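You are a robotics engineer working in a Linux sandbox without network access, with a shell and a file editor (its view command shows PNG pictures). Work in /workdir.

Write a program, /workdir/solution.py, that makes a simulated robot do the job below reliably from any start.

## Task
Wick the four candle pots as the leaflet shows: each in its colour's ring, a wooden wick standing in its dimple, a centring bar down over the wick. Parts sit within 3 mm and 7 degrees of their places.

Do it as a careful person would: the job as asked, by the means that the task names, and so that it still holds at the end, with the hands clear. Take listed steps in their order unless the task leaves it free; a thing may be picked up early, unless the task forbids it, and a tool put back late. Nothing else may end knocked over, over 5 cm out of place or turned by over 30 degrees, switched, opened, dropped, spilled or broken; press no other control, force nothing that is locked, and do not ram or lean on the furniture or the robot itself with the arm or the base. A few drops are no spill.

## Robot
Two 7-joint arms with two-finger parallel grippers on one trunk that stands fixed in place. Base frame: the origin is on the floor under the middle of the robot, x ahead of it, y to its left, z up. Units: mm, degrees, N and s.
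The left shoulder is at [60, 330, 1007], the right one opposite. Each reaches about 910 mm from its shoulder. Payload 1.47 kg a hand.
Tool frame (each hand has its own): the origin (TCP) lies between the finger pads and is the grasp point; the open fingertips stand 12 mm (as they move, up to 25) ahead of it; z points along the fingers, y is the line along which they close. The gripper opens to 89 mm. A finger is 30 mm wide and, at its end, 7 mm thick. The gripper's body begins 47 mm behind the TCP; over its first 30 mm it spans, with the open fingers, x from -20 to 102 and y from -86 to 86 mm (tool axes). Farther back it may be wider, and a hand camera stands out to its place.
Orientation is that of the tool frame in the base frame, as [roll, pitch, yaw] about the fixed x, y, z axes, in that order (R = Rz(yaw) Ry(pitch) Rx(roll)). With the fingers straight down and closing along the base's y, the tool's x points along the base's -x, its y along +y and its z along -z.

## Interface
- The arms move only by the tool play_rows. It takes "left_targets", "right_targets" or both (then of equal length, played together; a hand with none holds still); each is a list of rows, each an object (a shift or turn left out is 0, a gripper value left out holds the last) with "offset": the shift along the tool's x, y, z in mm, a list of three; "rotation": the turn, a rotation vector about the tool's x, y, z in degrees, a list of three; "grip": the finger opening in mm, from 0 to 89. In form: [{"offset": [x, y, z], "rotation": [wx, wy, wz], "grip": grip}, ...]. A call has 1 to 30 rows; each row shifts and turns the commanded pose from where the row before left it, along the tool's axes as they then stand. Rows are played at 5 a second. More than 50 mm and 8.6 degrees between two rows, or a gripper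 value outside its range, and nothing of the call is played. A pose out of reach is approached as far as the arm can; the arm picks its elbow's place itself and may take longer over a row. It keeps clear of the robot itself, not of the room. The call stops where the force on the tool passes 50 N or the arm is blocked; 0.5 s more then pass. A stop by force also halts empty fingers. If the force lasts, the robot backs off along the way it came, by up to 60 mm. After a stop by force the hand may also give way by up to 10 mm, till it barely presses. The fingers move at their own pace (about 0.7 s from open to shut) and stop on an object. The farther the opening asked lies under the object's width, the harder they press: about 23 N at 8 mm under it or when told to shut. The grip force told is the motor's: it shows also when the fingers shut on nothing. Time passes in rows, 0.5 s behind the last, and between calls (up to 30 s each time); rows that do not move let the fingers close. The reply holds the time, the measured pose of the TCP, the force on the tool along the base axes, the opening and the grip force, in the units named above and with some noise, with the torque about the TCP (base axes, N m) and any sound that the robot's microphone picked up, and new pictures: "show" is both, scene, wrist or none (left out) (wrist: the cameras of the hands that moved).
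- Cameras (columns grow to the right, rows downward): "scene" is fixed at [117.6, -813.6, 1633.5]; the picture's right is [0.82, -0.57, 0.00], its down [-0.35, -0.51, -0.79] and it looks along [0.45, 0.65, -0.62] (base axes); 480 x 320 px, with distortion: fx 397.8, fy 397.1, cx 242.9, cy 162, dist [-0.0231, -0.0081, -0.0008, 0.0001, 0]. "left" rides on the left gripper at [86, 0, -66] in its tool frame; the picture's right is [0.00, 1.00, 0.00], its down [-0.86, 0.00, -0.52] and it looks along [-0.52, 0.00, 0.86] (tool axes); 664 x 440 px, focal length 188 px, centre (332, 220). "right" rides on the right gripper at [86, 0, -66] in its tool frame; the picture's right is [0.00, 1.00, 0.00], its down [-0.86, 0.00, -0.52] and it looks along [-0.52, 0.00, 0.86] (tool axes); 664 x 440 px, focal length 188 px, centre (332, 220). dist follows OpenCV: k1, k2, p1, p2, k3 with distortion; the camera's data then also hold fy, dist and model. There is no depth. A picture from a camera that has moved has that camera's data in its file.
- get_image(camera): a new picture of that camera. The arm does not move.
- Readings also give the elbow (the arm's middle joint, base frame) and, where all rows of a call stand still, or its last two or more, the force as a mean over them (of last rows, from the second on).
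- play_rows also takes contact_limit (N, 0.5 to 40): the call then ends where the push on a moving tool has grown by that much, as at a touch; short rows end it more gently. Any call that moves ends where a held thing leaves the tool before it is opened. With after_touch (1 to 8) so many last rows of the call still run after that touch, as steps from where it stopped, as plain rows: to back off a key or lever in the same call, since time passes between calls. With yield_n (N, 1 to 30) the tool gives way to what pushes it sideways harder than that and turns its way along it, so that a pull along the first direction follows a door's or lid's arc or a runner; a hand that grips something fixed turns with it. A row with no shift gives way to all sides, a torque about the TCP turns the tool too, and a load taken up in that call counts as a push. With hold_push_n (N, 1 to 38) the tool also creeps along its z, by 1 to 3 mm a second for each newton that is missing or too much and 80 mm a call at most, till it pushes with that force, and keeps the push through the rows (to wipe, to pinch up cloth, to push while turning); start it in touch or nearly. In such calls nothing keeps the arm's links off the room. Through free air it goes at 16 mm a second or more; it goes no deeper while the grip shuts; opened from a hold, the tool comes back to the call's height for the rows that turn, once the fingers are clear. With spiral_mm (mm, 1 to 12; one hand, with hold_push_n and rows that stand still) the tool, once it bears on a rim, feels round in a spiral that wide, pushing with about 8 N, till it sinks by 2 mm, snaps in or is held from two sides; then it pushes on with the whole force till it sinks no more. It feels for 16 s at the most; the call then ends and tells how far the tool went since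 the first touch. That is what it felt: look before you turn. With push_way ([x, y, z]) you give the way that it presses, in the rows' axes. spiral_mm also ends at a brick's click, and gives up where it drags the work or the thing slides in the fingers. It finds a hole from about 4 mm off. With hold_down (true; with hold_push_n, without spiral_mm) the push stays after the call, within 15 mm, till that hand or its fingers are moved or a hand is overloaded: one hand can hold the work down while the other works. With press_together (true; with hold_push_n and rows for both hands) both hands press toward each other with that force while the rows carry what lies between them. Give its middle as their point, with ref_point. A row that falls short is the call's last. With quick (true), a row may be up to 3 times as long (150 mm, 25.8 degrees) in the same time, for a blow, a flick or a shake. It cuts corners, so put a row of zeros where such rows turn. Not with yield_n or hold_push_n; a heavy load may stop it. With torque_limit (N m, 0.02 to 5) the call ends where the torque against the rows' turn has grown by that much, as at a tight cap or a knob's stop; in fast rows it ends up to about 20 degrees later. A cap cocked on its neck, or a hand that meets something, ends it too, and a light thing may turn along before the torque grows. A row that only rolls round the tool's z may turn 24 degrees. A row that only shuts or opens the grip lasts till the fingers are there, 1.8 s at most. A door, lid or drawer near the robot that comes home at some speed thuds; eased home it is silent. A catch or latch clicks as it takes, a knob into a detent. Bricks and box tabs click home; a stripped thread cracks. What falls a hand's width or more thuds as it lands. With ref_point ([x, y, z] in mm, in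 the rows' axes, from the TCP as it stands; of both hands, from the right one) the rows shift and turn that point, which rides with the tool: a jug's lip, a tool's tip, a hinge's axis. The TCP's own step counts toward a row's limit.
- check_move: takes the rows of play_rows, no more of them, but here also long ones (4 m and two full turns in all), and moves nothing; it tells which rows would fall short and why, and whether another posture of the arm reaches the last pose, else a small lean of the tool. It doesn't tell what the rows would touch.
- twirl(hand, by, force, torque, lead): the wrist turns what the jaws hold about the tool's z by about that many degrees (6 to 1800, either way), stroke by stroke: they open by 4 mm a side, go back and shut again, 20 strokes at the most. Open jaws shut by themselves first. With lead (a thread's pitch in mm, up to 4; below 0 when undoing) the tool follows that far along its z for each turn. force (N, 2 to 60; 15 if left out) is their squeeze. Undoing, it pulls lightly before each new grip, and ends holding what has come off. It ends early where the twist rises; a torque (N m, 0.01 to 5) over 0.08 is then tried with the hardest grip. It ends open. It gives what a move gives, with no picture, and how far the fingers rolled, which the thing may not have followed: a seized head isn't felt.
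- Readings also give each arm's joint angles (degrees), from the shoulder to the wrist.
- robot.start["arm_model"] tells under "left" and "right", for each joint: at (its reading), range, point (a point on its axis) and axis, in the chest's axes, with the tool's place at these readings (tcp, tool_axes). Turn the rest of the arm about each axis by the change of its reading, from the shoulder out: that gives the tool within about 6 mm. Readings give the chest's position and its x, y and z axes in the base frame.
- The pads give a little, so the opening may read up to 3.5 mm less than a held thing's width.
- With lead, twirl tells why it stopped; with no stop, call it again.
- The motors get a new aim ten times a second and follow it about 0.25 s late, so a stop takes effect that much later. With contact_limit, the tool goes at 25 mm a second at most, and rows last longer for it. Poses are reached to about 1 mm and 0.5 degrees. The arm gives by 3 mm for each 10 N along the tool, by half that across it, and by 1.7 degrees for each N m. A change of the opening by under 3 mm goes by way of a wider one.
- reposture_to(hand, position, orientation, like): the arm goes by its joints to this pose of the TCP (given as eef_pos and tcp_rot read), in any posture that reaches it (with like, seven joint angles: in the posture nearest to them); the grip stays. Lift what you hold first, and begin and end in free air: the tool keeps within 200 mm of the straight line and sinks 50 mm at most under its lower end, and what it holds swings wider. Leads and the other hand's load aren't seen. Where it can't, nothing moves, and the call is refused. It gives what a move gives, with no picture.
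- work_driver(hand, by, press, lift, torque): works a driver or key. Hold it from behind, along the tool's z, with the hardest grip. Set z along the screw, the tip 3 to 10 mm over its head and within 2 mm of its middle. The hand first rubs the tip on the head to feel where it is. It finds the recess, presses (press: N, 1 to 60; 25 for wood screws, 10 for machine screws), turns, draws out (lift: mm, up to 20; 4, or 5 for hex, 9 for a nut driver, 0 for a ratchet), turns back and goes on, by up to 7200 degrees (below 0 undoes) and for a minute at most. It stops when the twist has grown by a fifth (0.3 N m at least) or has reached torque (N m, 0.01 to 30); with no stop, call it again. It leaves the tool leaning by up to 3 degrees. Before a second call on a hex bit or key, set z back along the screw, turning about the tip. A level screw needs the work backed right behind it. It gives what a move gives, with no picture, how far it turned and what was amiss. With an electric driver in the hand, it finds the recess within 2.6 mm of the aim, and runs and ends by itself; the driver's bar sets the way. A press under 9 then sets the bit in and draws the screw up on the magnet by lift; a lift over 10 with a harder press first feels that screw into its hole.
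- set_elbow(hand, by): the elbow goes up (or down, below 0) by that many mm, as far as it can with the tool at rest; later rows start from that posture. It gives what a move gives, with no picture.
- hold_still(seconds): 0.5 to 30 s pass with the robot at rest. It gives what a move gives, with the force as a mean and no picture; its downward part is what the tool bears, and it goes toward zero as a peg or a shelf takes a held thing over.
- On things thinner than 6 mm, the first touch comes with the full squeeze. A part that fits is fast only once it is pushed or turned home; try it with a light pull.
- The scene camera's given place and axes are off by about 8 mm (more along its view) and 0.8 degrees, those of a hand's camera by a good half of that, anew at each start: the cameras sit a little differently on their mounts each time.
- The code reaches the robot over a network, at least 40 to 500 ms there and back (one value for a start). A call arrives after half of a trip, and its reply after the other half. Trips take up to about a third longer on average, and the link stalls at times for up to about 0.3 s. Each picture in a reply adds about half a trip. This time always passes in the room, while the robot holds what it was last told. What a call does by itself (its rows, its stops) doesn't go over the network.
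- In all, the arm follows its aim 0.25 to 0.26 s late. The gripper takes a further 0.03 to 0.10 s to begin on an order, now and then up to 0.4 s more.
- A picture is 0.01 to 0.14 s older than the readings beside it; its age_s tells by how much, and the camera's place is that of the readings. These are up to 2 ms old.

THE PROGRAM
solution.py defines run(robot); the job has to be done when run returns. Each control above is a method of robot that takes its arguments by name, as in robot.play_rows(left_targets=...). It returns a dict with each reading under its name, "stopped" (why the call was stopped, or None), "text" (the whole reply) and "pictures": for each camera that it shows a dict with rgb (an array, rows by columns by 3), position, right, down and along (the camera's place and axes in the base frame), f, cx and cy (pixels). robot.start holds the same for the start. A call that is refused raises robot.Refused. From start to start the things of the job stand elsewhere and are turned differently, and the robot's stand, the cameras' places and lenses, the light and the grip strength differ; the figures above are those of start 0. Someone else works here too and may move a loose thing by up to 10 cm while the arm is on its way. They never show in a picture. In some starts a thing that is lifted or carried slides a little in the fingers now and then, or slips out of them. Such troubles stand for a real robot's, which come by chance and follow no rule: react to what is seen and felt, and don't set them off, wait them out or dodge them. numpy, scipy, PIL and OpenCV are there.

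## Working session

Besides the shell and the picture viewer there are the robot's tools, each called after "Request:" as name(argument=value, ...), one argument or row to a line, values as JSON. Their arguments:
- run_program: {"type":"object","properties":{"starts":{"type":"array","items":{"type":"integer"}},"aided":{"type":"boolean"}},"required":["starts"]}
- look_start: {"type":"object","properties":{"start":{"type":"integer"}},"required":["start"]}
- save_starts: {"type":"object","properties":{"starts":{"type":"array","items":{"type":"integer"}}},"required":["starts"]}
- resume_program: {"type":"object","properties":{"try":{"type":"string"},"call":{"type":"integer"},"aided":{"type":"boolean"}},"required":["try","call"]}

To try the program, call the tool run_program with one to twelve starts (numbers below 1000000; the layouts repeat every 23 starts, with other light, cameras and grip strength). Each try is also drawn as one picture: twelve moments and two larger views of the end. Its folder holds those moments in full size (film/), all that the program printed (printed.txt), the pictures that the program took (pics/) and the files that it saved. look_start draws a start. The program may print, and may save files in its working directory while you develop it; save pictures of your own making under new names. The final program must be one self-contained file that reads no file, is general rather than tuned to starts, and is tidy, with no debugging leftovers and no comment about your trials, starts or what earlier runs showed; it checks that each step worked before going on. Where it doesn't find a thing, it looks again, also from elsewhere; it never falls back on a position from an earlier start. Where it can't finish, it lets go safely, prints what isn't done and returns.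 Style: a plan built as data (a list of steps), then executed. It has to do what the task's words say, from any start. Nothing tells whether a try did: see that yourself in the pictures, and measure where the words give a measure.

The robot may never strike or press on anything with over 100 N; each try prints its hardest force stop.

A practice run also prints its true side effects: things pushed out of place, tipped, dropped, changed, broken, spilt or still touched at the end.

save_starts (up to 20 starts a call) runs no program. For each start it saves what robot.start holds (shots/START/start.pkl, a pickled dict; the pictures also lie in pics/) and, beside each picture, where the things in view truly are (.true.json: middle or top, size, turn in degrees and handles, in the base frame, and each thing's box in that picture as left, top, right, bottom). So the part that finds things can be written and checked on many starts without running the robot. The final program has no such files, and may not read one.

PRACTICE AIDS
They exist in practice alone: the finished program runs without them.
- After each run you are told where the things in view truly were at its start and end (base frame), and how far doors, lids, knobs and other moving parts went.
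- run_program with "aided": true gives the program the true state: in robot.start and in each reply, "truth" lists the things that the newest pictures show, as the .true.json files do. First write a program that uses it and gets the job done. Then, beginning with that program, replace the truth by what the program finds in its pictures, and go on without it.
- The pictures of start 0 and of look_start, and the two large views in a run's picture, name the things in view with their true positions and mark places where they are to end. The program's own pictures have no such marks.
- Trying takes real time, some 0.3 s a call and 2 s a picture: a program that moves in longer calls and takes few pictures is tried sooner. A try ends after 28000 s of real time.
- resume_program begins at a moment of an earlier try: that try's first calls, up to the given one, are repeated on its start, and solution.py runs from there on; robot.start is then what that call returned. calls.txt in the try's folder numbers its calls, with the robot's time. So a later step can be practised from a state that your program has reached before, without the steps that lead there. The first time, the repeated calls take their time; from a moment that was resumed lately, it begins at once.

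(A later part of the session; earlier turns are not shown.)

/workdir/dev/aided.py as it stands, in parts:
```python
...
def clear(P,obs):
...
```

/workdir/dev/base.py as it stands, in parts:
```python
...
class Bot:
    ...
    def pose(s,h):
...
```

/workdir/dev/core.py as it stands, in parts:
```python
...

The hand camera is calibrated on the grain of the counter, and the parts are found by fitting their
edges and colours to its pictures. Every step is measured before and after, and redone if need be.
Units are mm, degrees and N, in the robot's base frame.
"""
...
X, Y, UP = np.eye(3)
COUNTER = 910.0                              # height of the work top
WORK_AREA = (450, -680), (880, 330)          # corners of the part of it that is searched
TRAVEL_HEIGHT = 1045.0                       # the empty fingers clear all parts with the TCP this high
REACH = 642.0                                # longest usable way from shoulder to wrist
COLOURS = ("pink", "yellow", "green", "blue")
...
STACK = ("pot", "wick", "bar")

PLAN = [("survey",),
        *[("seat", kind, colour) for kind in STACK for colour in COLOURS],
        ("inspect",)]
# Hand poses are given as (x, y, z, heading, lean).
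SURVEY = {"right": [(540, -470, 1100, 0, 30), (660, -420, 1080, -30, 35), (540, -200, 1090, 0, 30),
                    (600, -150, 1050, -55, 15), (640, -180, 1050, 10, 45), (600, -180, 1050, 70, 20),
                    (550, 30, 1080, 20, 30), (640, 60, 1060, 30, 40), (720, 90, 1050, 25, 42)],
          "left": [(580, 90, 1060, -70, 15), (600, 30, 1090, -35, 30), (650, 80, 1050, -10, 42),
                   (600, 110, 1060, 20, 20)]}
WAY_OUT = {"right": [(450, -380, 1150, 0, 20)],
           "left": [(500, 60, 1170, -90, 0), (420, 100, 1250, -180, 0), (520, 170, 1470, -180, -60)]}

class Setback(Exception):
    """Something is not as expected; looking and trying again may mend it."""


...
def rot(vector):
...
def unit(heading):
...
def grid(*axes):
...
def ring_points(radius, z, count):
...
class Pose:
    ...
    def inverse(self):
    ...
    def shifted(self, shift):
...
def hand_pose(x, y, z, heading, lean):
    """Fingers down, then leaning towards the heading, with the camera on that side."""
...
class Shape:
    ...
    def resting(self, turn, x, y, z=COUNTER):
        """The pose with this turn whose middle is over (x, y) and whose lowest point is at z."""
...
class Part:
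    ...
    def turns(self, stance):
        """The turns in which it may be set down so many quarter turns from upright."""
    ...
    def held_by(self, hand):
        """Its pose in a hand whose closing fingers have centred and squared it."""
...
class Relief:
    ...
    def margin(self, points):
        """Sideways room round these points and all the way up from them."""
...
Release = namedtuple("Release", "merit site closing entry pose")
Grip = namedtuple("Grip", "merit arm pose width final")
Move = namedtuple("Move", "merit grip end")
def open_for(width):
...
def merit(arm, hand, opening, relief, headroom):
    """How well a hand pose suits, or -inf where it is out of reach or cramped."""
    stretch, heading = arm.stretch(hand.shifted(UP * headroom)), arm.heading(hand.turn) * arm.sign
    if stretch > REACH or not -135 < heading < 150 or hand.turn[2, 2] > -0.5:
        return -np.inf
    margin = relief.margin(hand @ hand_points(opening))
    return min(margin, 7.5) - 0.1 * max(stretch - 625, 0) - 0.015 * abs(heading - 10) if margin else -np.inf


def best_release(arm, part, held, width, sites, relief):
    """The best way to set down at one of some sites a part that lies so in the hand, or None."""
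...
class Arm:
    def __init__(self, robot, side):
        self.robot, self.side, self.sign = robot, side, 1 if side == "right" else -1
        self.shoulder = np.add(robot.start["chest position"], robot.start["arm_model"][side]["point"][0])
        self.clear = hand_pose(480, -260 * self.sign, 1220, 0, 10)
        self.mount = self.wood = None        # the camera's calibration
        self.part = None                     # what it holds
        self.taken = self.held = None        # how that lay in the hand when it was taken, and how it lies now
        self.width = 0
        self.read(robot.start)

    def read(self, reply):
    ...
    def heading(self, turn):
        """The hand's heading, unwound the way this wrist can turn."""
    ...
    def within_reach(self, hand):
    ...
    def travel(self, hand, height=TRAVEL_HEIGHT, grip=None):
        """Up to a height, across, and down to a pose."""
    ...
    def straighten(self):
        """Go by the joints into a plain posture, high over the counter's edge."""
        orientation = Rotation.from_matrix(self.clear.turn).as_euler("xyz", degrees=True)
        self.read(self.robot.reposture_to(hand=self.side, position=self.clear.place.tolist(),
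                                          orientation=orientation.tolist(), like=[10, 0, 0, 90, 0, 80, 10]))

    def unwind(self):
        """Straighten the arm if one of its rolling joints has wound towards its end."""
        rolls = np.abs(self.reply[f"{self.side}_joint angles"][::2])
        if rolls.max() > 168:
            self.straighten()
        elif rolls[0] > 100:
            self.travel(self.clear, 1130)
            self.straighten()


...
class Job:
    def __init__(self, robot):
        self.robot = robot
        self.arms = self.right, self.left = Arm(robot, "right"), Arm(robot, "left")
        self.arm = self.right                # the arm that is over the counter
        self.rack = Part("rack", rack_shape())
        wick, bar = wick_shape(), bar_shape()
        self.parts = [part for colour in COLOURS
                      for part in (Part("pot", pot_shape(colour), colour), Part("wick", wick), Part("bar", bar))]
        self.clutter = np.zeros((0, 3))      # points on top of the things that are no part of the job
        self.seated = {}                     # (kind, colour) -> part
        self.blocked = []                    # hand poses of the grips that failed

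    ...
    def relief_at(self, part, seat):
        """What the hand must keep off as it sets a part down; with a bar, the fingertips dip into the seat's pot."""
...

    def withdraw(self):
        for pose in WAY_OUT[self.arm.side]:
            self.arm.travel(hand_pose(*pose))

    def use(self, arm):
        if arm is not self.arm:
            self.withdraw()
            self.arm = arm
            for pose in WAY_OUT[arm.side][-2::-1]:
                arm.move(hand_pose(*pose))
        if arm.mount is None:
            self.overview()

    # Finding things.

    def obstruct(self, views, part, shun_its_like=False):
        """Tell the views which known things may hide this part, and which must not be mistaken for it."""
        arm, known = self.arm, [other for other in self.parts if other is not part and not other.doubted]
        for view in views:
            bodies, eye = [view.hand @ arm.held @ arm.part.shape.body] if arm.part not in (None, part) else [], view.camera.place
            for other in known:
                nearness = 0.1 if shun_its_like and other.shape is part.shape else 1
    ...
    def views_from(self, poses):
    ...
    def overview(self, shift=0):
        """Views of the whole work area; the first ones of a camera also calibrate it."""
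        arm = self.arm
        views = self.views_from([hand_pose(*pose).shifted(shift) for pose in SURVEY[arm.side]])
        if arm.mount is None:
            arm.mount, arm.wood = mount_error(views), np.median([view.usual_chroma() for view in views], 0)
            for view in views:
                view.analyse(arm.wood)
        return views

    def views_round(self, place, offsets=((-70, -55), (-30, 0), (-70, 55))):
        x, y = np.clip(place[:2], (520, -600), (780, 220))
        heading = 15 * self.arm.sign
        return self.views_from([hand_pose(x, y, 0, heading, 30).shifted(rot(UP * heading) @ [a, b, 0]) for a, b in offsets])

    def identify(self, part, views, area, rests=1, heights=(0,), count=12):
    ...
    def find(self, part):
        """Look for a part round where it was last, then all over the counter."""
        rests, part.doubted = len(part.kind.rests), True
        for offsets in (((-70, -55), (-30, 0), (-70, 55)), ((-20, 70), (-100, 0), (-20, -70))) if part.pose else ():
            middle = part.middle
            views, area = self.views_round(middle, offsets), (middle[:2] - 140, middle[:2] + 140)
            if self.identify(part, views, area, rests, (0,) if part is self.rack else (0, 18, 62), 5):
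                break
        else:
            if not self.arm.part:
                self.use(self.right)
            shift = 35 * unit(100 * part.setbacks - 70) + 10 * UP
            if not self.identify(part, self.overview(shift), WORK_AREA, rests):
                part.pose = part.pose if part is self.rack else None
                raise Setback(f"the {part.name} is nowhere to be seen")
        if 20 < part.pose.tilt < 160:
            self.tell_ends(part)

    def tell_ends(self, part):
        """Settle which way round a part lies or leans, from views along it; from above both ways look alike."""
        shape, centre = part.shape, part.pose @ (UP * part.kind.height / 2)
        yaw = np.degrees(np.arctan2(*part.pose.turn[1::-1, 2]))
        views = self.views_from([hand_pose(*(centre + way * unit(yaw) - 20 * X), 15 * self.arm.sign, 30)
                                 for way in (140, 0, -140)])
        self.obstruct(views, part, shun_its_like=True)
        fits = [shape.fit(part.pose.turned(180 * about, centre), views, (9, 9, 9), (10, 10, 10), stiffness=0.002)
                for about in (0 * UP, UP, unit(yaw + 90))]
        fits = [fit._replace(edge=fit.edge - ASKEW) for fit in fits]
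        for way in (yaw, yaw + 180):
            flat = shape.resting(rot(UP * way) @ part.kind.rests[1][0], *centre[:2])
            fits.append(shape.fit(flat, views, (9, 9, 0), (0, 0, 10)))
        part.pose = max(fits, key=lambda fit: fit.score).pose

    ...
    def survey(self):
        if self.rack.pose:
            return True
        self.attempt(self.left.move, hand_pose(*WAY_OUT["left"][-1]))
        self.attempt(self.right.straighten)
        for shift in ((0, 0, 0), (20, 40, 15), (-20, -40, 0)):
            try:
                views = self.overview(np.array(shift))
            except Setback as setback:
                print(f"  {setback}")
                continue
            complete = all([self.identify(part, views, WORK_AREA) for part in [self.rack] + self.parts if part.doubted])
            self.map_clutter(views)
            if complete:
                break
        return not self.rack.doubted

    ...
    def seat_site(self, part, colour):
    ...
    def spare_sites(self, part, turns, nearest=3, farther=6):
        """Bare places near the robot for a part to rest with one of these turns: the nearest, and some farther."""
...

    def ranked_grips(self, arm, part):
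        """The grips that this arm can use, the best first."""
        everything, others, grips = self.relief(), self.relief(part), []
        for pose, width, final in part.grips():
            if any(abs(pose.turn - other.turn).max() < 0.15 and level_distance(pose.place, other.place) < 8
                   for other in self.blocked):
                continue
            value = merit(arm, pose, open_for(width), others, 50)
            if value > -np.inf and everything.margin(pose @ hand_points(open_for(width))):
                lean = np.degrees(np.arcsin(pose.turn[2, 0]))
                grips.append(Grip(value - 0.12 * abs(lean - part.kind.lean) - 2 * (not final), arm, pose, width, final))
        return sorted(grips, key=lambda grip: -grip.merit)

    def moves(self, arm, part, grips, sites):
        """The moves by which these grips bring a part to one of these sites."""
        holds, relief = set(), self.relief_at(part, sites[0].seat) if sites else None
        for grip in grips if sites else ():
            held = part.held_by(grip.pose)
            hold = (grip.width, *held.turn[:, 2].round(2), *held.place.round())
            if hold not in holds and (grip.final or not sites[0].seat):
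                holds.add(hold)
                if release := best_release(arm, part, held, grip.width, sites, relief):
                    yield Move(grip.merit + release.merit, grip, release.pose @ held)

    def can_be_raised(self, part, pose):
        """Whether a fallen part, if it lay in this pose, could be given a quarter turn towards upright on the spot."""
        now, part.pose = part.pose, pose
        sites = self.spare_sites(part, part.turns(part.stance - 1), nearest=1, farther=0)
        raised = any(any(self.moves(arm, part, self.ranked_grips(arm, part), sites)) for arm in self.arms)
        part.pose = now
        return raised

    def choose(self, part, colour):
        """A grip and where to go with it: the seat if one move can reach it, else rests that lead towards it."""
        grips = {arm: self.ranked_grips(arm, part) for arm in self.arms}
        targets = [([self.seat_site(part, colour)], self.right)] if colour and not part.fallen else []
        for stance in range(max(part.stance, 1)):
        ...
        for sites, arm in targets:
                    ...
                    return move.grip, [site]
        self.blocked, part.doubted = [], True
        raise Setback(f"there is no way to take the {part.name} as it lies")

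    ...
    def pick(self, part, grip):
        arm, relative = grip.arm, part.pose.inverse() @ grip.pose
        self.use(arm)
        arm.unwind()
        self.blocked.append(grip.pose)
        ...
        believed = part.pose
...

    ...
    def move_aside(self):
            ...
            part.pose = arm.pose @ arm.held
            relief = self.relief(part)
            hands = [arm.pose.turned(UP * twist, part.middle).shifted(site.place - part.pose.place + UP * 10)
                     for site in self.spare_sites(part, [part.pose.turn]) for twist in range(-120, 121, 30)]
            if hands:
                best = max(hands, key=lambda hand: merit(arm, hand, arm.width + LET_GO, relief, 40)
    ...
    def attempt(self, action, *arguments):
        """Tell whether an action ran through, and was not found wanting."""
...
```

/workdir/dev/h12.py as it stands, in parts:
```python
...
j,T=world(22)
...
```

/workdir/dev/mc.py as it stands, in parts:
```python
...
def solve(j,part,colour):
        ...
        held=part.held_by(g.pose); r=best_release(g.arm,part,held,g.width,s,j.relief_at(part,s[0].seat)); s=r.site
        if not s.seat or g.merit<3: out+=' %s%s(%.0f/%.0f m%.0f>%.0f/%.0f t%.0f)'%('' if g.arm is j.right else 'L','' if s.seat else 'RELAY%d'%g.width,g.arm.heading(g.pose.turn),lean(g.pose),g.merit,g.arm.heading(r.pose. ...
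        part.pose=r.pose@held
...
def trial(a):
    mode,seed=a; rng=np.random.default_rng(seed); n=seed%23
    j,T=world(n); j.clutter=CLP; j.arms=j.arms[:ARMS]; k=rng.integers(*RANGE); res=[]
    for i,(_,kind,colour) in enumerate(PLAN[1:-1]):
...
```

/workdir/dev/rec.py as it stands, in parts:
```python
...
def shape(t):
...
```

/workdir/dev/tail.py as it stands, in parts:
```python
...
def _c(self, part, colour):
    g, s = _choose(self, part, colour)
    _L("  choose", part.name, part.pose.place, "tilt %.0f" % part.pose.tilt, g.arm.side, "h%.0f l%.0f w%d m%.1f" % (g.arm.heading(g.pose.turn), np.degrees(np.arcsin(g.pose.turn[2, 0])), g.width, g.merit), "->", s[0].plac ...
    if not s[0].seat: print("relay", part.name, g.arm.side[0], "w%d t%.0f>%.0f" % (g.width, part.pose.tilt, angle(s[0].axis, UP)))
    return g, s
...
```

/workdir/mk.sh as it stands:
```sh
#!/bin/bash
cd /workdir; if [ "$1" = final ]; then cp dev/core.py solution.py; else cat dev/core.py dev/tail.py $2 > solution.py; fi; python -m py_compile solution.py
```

```bash
cd /workdir && cp dev/core.py dev/core_v5.py && python - <<'EOF'
import re
s=open('dev/core.py').read()
def R(a,b,n=1):
    global s
    assert s.count(a)==n,(a,s.count(a))
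    s=s.replace(a,b)
R('''The hand camera is calibrated on the grain of the counter, and the parts are found by fitting their
edges and colours to its pictures. Every step is measured before and after, and redone if need be.
''','''The right arm does the work. Its camera is calibrated on the grain of the counter, and the parts are found
by fitting their edges and colours to its pictures. Every step is measured before and after, and redone if
need be. ''')
R('''PLAN = [("survey",),
''','''PLAN = [("survey",),
''')
a=s.index('SURVEY = {'); b=s.index('\n\nclass Setback')
s=s[:a]+'''SURVEY = [(540, -470, 1100, 0, 30), (660, -420, 1080, -30, 35), (540, -200, 1090, 0, 30),
          (600, -150, 1050, -55, 15), (640, -180, 1050, 10, 45), (600, -180, 1050, 70, 20),
          (550, 30, 1080, 20, 30), (640, 60, 1060, 30, 40), (720, 90, 1050, 25, 42)]
PLAIN_POSTURE = (480, -260, 1220, 0, 10)
WITHDRAWN = (450, -380, 1150, 0, 20)
LEFT_PARKED = (520, 170, 1470, -180, -60)
'''+s[b:]
R('Grip = namedtuple("Grip", "merit arm pose width final")','Grip = namedtuple("Grip", "merit pose width final")')
R('arm.heading(hand.turn) * arm.sign','arm.heading(hand.turn)')
R('''        self.clear = hand_pose(480, -260 * self.sign, 1220, 0, 10)
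''','')
R('''        orientation = Rotation.from_matrix(self.clear.turn).as_euler("xyz", degrees=True)
        self.read(self.robot.reposture_to(hand=self.side, position=self.clear.place.tolist(),
''','''        hand = hand_pose(*PLAIN_POSTURE)
        orientation = Rotation.from_matrix(hand.turn).as_euler("xyz", degrees=True)
        self.read(self.robot.reposture_to(hand=self.side, position=hand.place.tolist(),
''')
R('self.travel(self.clear, 1130)','self.travel(hand_pose(*PLAIN_POSTURE), 1130)')
R('''        self.robot = robot
        self.arms = self.right, self.left = Arm(robot, "right"), Arm(robot, "left")
        self.arm = self.right                # the arm that is over the counter
''','''        self.robot, self.arm = robot, Arm(robot, "right")
''')
a=s.index('    def withdraw(self):'); b=s.index('    # Finding things.')
s=s[:a]+'''    def withdraw(self):
        self.arm.travel(hand_pose(*WITHDRAWN))

'''+s[b:]
R('for pose in SURVEY[arm.side]]','for pose in SURVEY]')
R('"""Views of the whole work area; the first ones of a camera also calibrate it."""','"""Views of the whole work area; the first ones also calibrate the camera."""')
R('''        heading = 15 * self.arm.sign
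        return self.views_from([hand_pose(x, y, 0, heading, 30).shifted(rot(UP * heading) @ [a, b, 0]) for a, b in offsets])
''','''        return self.views_from([hand_pose(x, y, 0, 15, 30).shifted(rot(UP * 15) @ [a, b, 0]) for a, b in offsets])
''')
R('''            if not self.arm.part:
                self.use(self.right)
''','')
R('''        views = self.views_from([hand_pose(*(centre + way * unit(yaw) - 20 * X), 15 * self.arm.sign, 30)
                                 for way in (140, 0, -140)])
''','''        views = self.views_from([hand_pose(*(centre + way * unit(yaw) - 20 * X), 15, 30) for way in (140, 0, -140)])
''')
R('''        self.attempt(self.left.move, hand_pose(*WAY_OUT["left"][-1]))
        self.attempt(self.right.straighten)
''','''        self.attempt(self.idle_arm.move, hand_pose(*LEFT_PARKED))
        self.attempt(self.arm.straighten)
''')
R('self.robot, self.arm = robot, Arm(robot, "right")','self.robot, self.arm, self.idle_arm = robot, Arm(robot, "right"), Arm(robot, "left")')
R('''    def ranked_grips(self, arm, part):
        """The grips that this arm can use, the best first."""
''','''    def ranked_grips(self, part):
        """The grips that the arm can use, the best first."""
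''')
R('value = merit(arm, pose, open_for(width), others, 50)','value = merit(self.arm, pose, open_for(width), others, 50)')
R('2 * (not final), arm, pose, width, final))','2 * (not final), pose, width, final))')
R('''    def moves(self, arm, part, grips, sites):
        """The moves by which these grips bring a part to one of these sites."""
        holds, relief = set(), self.relief_at(part, sites[0].seat) if sites else None
        for grip in grips if sites else ():
            held = part.held_by(grip.pose)
            hold = (grip.width, *held.turn[:, 2].round(2), *held.place.round())
            if hold not in holds and (grip.final or not sites[0].seat):
                holds.add(hold)
                if release := best_release(arm, part, held, grip.width, sites, relief):
''','''    def moves(self, part, grips, sites):
        """The moves by which these grips bring a part to one of these sites."""
        if not sites:
            return
        holds, relief = set(), self.relief_at(part, sites[0].seat)
        for grip in grips:
            held = part.held_by(grip.pose)
            hold = (grip.width, *held.turn[:, 2].round(2), *held.place.round())
            if hold not in holds and (grip.final or not sites[0].seat):
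                holds.add(hold)
                if release := best_release(self.arm, part, held, grip.width, sites, relief):
''')
R('raised = any(any(self.moves(arm, part, self.ranked_grips(arm, part), sites)) for arm in self.arms)','raised = any(self.moves(part, self.ranked_grips(part), sites))')
a=s.index('        grips = {arm: self.ranked_grips'); b=s.index('        self.blocked, part.doubted = [], True')
s=s[:a]+'''        grips = self.ranked_grips(part)
        targets = [[self.seat_site(part, colour)]] if colour and not part.fallen else []
        targets += [self.spare_sites(part, part.turns(stance)) for stance in range(max(part.stance, 1))]
        for sites in targets:
            if moves := list(self.moves(part, grips, sites)):
                return max(moves, key=lambda move: move.merit).grip, sites
        if part.fallen:
            options = [(move, site) for site in self.spare_sites(part, part.turns(part.stance))
                       for move in itertools.islice(self.moves(part, grips, [site]), 1)]
            for move, site in sorted(options, key=lambda option: -option[0].merit):
                level = rot(np.degrees(np.cross(move.end.turn[:, 2], site.axis))) @ move.end.turn
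                if self.can_be_raised(part, part.shape.resting(level, *(move.end @ part.shape.middle)[:2])):
                    return move.grip, [site]
'''+s[b:]
R('''        arm, relative = grip.arm, part.pose.inverse() @ grip.pose
        self.use(arm)
''','''        arm, relative = self.arm, part.pose.inverse() @ grip.pose
''')
open('dev/core.py','w').write(s)
EOF
sed -n 1,8p dev/core.py; awk 'length>120{print FILENAME": "FNR": "$0}' dev/core.py; grep -n "sign\b\|\.left\|\.right\|arms" dev/core.py
```

```text
"""Wick four candle pots: each pot into its ring, a wick into its dimple, a centring bar over the wick.

The right arm does the work. Its camera is calibrated on the grain of the counter, and the parts are found
by fitting their edges and colours to its pictures. Every step is measured before and after, and redone if
need be. Units are mm, degrees and N, in the robot's base frame.
"""
import itertools
from collections import namedtuple
dev/core.py: 556:         self.maps = [cv2.dilate(heights, cv2.getStructuringElement(cv2.MORPH_ELLIPSE, (round(2 * m / self.CELL) + 1,) * 2))
dev/core.py: 565:         return max([m for m, heights in zip(self.MARGINS, self.maps) if (points[:, 2] > heights[cells] + 1).all()] + [0])
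dev/core.py: 660:         poses = [start, *(self.within_reach(Pose(start @ pivot + way * t - turn @ pivot, turn)) for t, turn in turns), end]
dev/core.py: 772:             bodies, eye = [view.hand @ arm.held @ arm.part.shape.body] if arm.part not in (None, part) else [], view.camera.place
dev/core.py: 905:         relief, room = self.relief(part), np.vstack([ring_points(radius, COUNTER + 2, 24) for radius in (0, 14, 28, 42)])
dev/core.py: 906:         spots = [spot for spot in grid(range(550, 660, 25), range(-480, 90, 25), [0]) if relief.margin(room + spot) >= 15]
dev/core.py: 1239:     missing = [f"{kind} at the {colour} ring" for kind in STACK for colour in COLOURS if (kind, colour) not in job.seated]
525:                ahead = normed(np.cross(UP, closing)) * np.copysign(1, lean)
538:            square = Y * np.sign(axis[1])
610:                entry = level.turned(-UP * twist * np.sign(arm.heading(pose.turn)), site.place) if threaded else pose
621:        self.robot, self.side, self.sign = robot, side, 1 if side == "right" else -1
637:        return ((np.degrees(np.arctan2(turn[0, 1], -turn[1, 1])) * self.sign + 165) % 360 - 165) * self.sign
```

```bash
cd /workdir && python - <<'EOF'
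s=open('dev/core.py').read()
def R(a,b,n=1):
    global s
    assert s.count(a)==n,(a,s.count(a))
    s=s.replace(a,b)
R('''        self.maps = [cv2.dilate(heights, cv2.getStructuringElement(cv2.MORPH_ELLIPSE, (round(2 * m / self.CELL) + 1,) * 2))
                     for m in self.MARGINS]
''','''        discs = [cv2.getStructuringElement(cv2.MORPH_ELLIPSE, (round(2 * m / self.CELL) + 1,) * 2) for m in self.MARGINS]
        self.maps = [cv2.dilate(heights, disc) for disc in discs]
'''.replace("discs = [cv2.getStructuringElement(cv2.MORPH_ELLIPSE, (round(2 * m / self.CELL) + 1,) * 2) for m in self.MARGINS]\n        self.maps = [cv2.dilate(heights, disc) for disc in discs]",
 "sizes = [round(2 * margin / self.CELL) + 1 for margin in self.MARGINS]\n        self.maps = [cv2.dilate(heights, cv2.getStructuringElement(cv2.MORPH_ELLIPSE, (n, n))) for n in sizes]"))
R('''        return max([m for m, heights in zip(self.MARGINS, self.maps) if (points[:, 2] > heights[cells] + 1).all()] + [0])
''','''        return max((margin for margin, heights in zip(self.MARGINS, self.maps)
                    if (points[:, 2] > heights[cells] + 1).all()), default=0)
''')
R('''        poses = [start, *(self.within_reach(Pose(start @ pivot + way * t - turn @ pivot, turn)) for t, turn in turns), end]
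''','''        between = [self.within_reach(Pose(start @ pivot + way * t - turn @ pivot, turn)) for t, turn in turns]
        poses = [start, *between, end]
''')
R('''            bodies, eye = [view.hand @ arm.held @ arm.part.shape.body] if arm.part not in (None, part) else [], view.camera.place
''','''            eye = view.camera.place
            bodies = [] if arm.part in (None, part) else [view.hand @ arm.held @ arm.part.shape.body]
''')
R('''        relief, room = self.relief(part), np.vstack([ring_points(radius, COUNTER + 2, 24) for radius in (0, 14, 28, 42)])
        spots = [spot for spot in grid(range(550, 660, 25), range(-480, 90, 25), [0]) if relief.margin(room + spot) >= 15]
''','''        relief = self.relief(part)
        room = np.vstack([ring_points(radius, COUNTER + 2, 24) for radius in (0, 14, 28, 42)])
        spots = [spot for spot in grid(*SPARE_SPOTS, [0]) if relief.margin(room + spot) >= 15]
''')
R('''TRAVEL_HEIGHT = 1045.0 ''','''SPARE_SPOTS = range(550, 660, 25), range(-480, 90, 25)    # x and y at which a part may be set aside
TRAVEL_HEIGHT = 1045.0 ''')
R('''    missing = [f"{kind} at the {colour} ring" for kind in STACK for colour in COLOURS if (kind, colour) not in job.seated]
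''','''    missing = [f"{kind} at the {colour} ring" for kind in STACK for colour in COLOURS
               if (kind, colour) not in job.seated]
''')
open('dev/core.py','w').write(s)

t=open('dev/tail.py').read()
t=t.replace('g.arm.side, "h%.0f','"h%.0f').replace('g.arm.heading','self.arm.heading').replace('g.arm.side[0], ','')
open('dev/tail.py','w').write(t)
for f in ('dev/mc.py','dev/mc2.py','dev/plan0.py'):
    t=open(f).read()
    t=t.replace("'' if g.arm is j.right else 'L'","''").replace('g.arm','j.arm').replace(' j.arms=j.arms[:ARMS];','')
    open(f,'w').write(t)
EOF
awk 'length>120{print FILENAME": "FNR": "$0}' dev/core.py; grep -n "\.right\|\.left\|arms" dev/h12.py; python -m pyflakes dev/core.py 2>&1 | head; time OMP_NUM_THREADS=1 python dev/mc.py plain 23
```

```text
python3.13: No module named pyflakes
pot 0 failed 0 relay 0 left 0
wick 0 failed 0 relay 0 left 0
bar 92 failed 0 relay 4 left 0
4 bar [769.  62.] tilt0 yaw-32  RELAY74(58/40 m3>10/40 t0)
9 bar [708.  41.] tilt0 yaw1  (1/25 m3>94/25 t0)
10 bar [607. 195.] tilt0 yaw-21  (-21/50 m3>74/50 t0)
12 bar [654. 197.] tilt0 yaw-19  RELAY74(71/55 m1>10/55 t0)
16 bar [762.  89.] tilt0 yaw-5  RELAY20(-5/45 m3>10/45 t0)
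17 bar [738.  73.] tilt0 yaw-29  RELAY74(61/35 m4>10/35 t0)
real	0m10.283s
user	0m18.872s
sys	0m0.648s
```

```bash
cd /workdir && ./mk.sh final && cp dev/core.py dev/core_v6.py && tail -15 solution.py
```

```text
        if not done:
            self.recover()
        print(f"{' '.join([action, *arguments])}: {'done' if done else 'not done'}")
        return done


def run(robot):
    job = Job(robot)
    for _ in range(ROUNDS):
        if all([job.do(*step) for step in PLAN]):
            break
    job.do("withdraw")
    missing = [f"{kind} at the {colour} ring" for kind in STACK for colour in COLOURS
               if (kind, colour) not in job.seated]
    print("Not in place: " + ", ".join(missing) if missing else "All four pots are wicked.")
```

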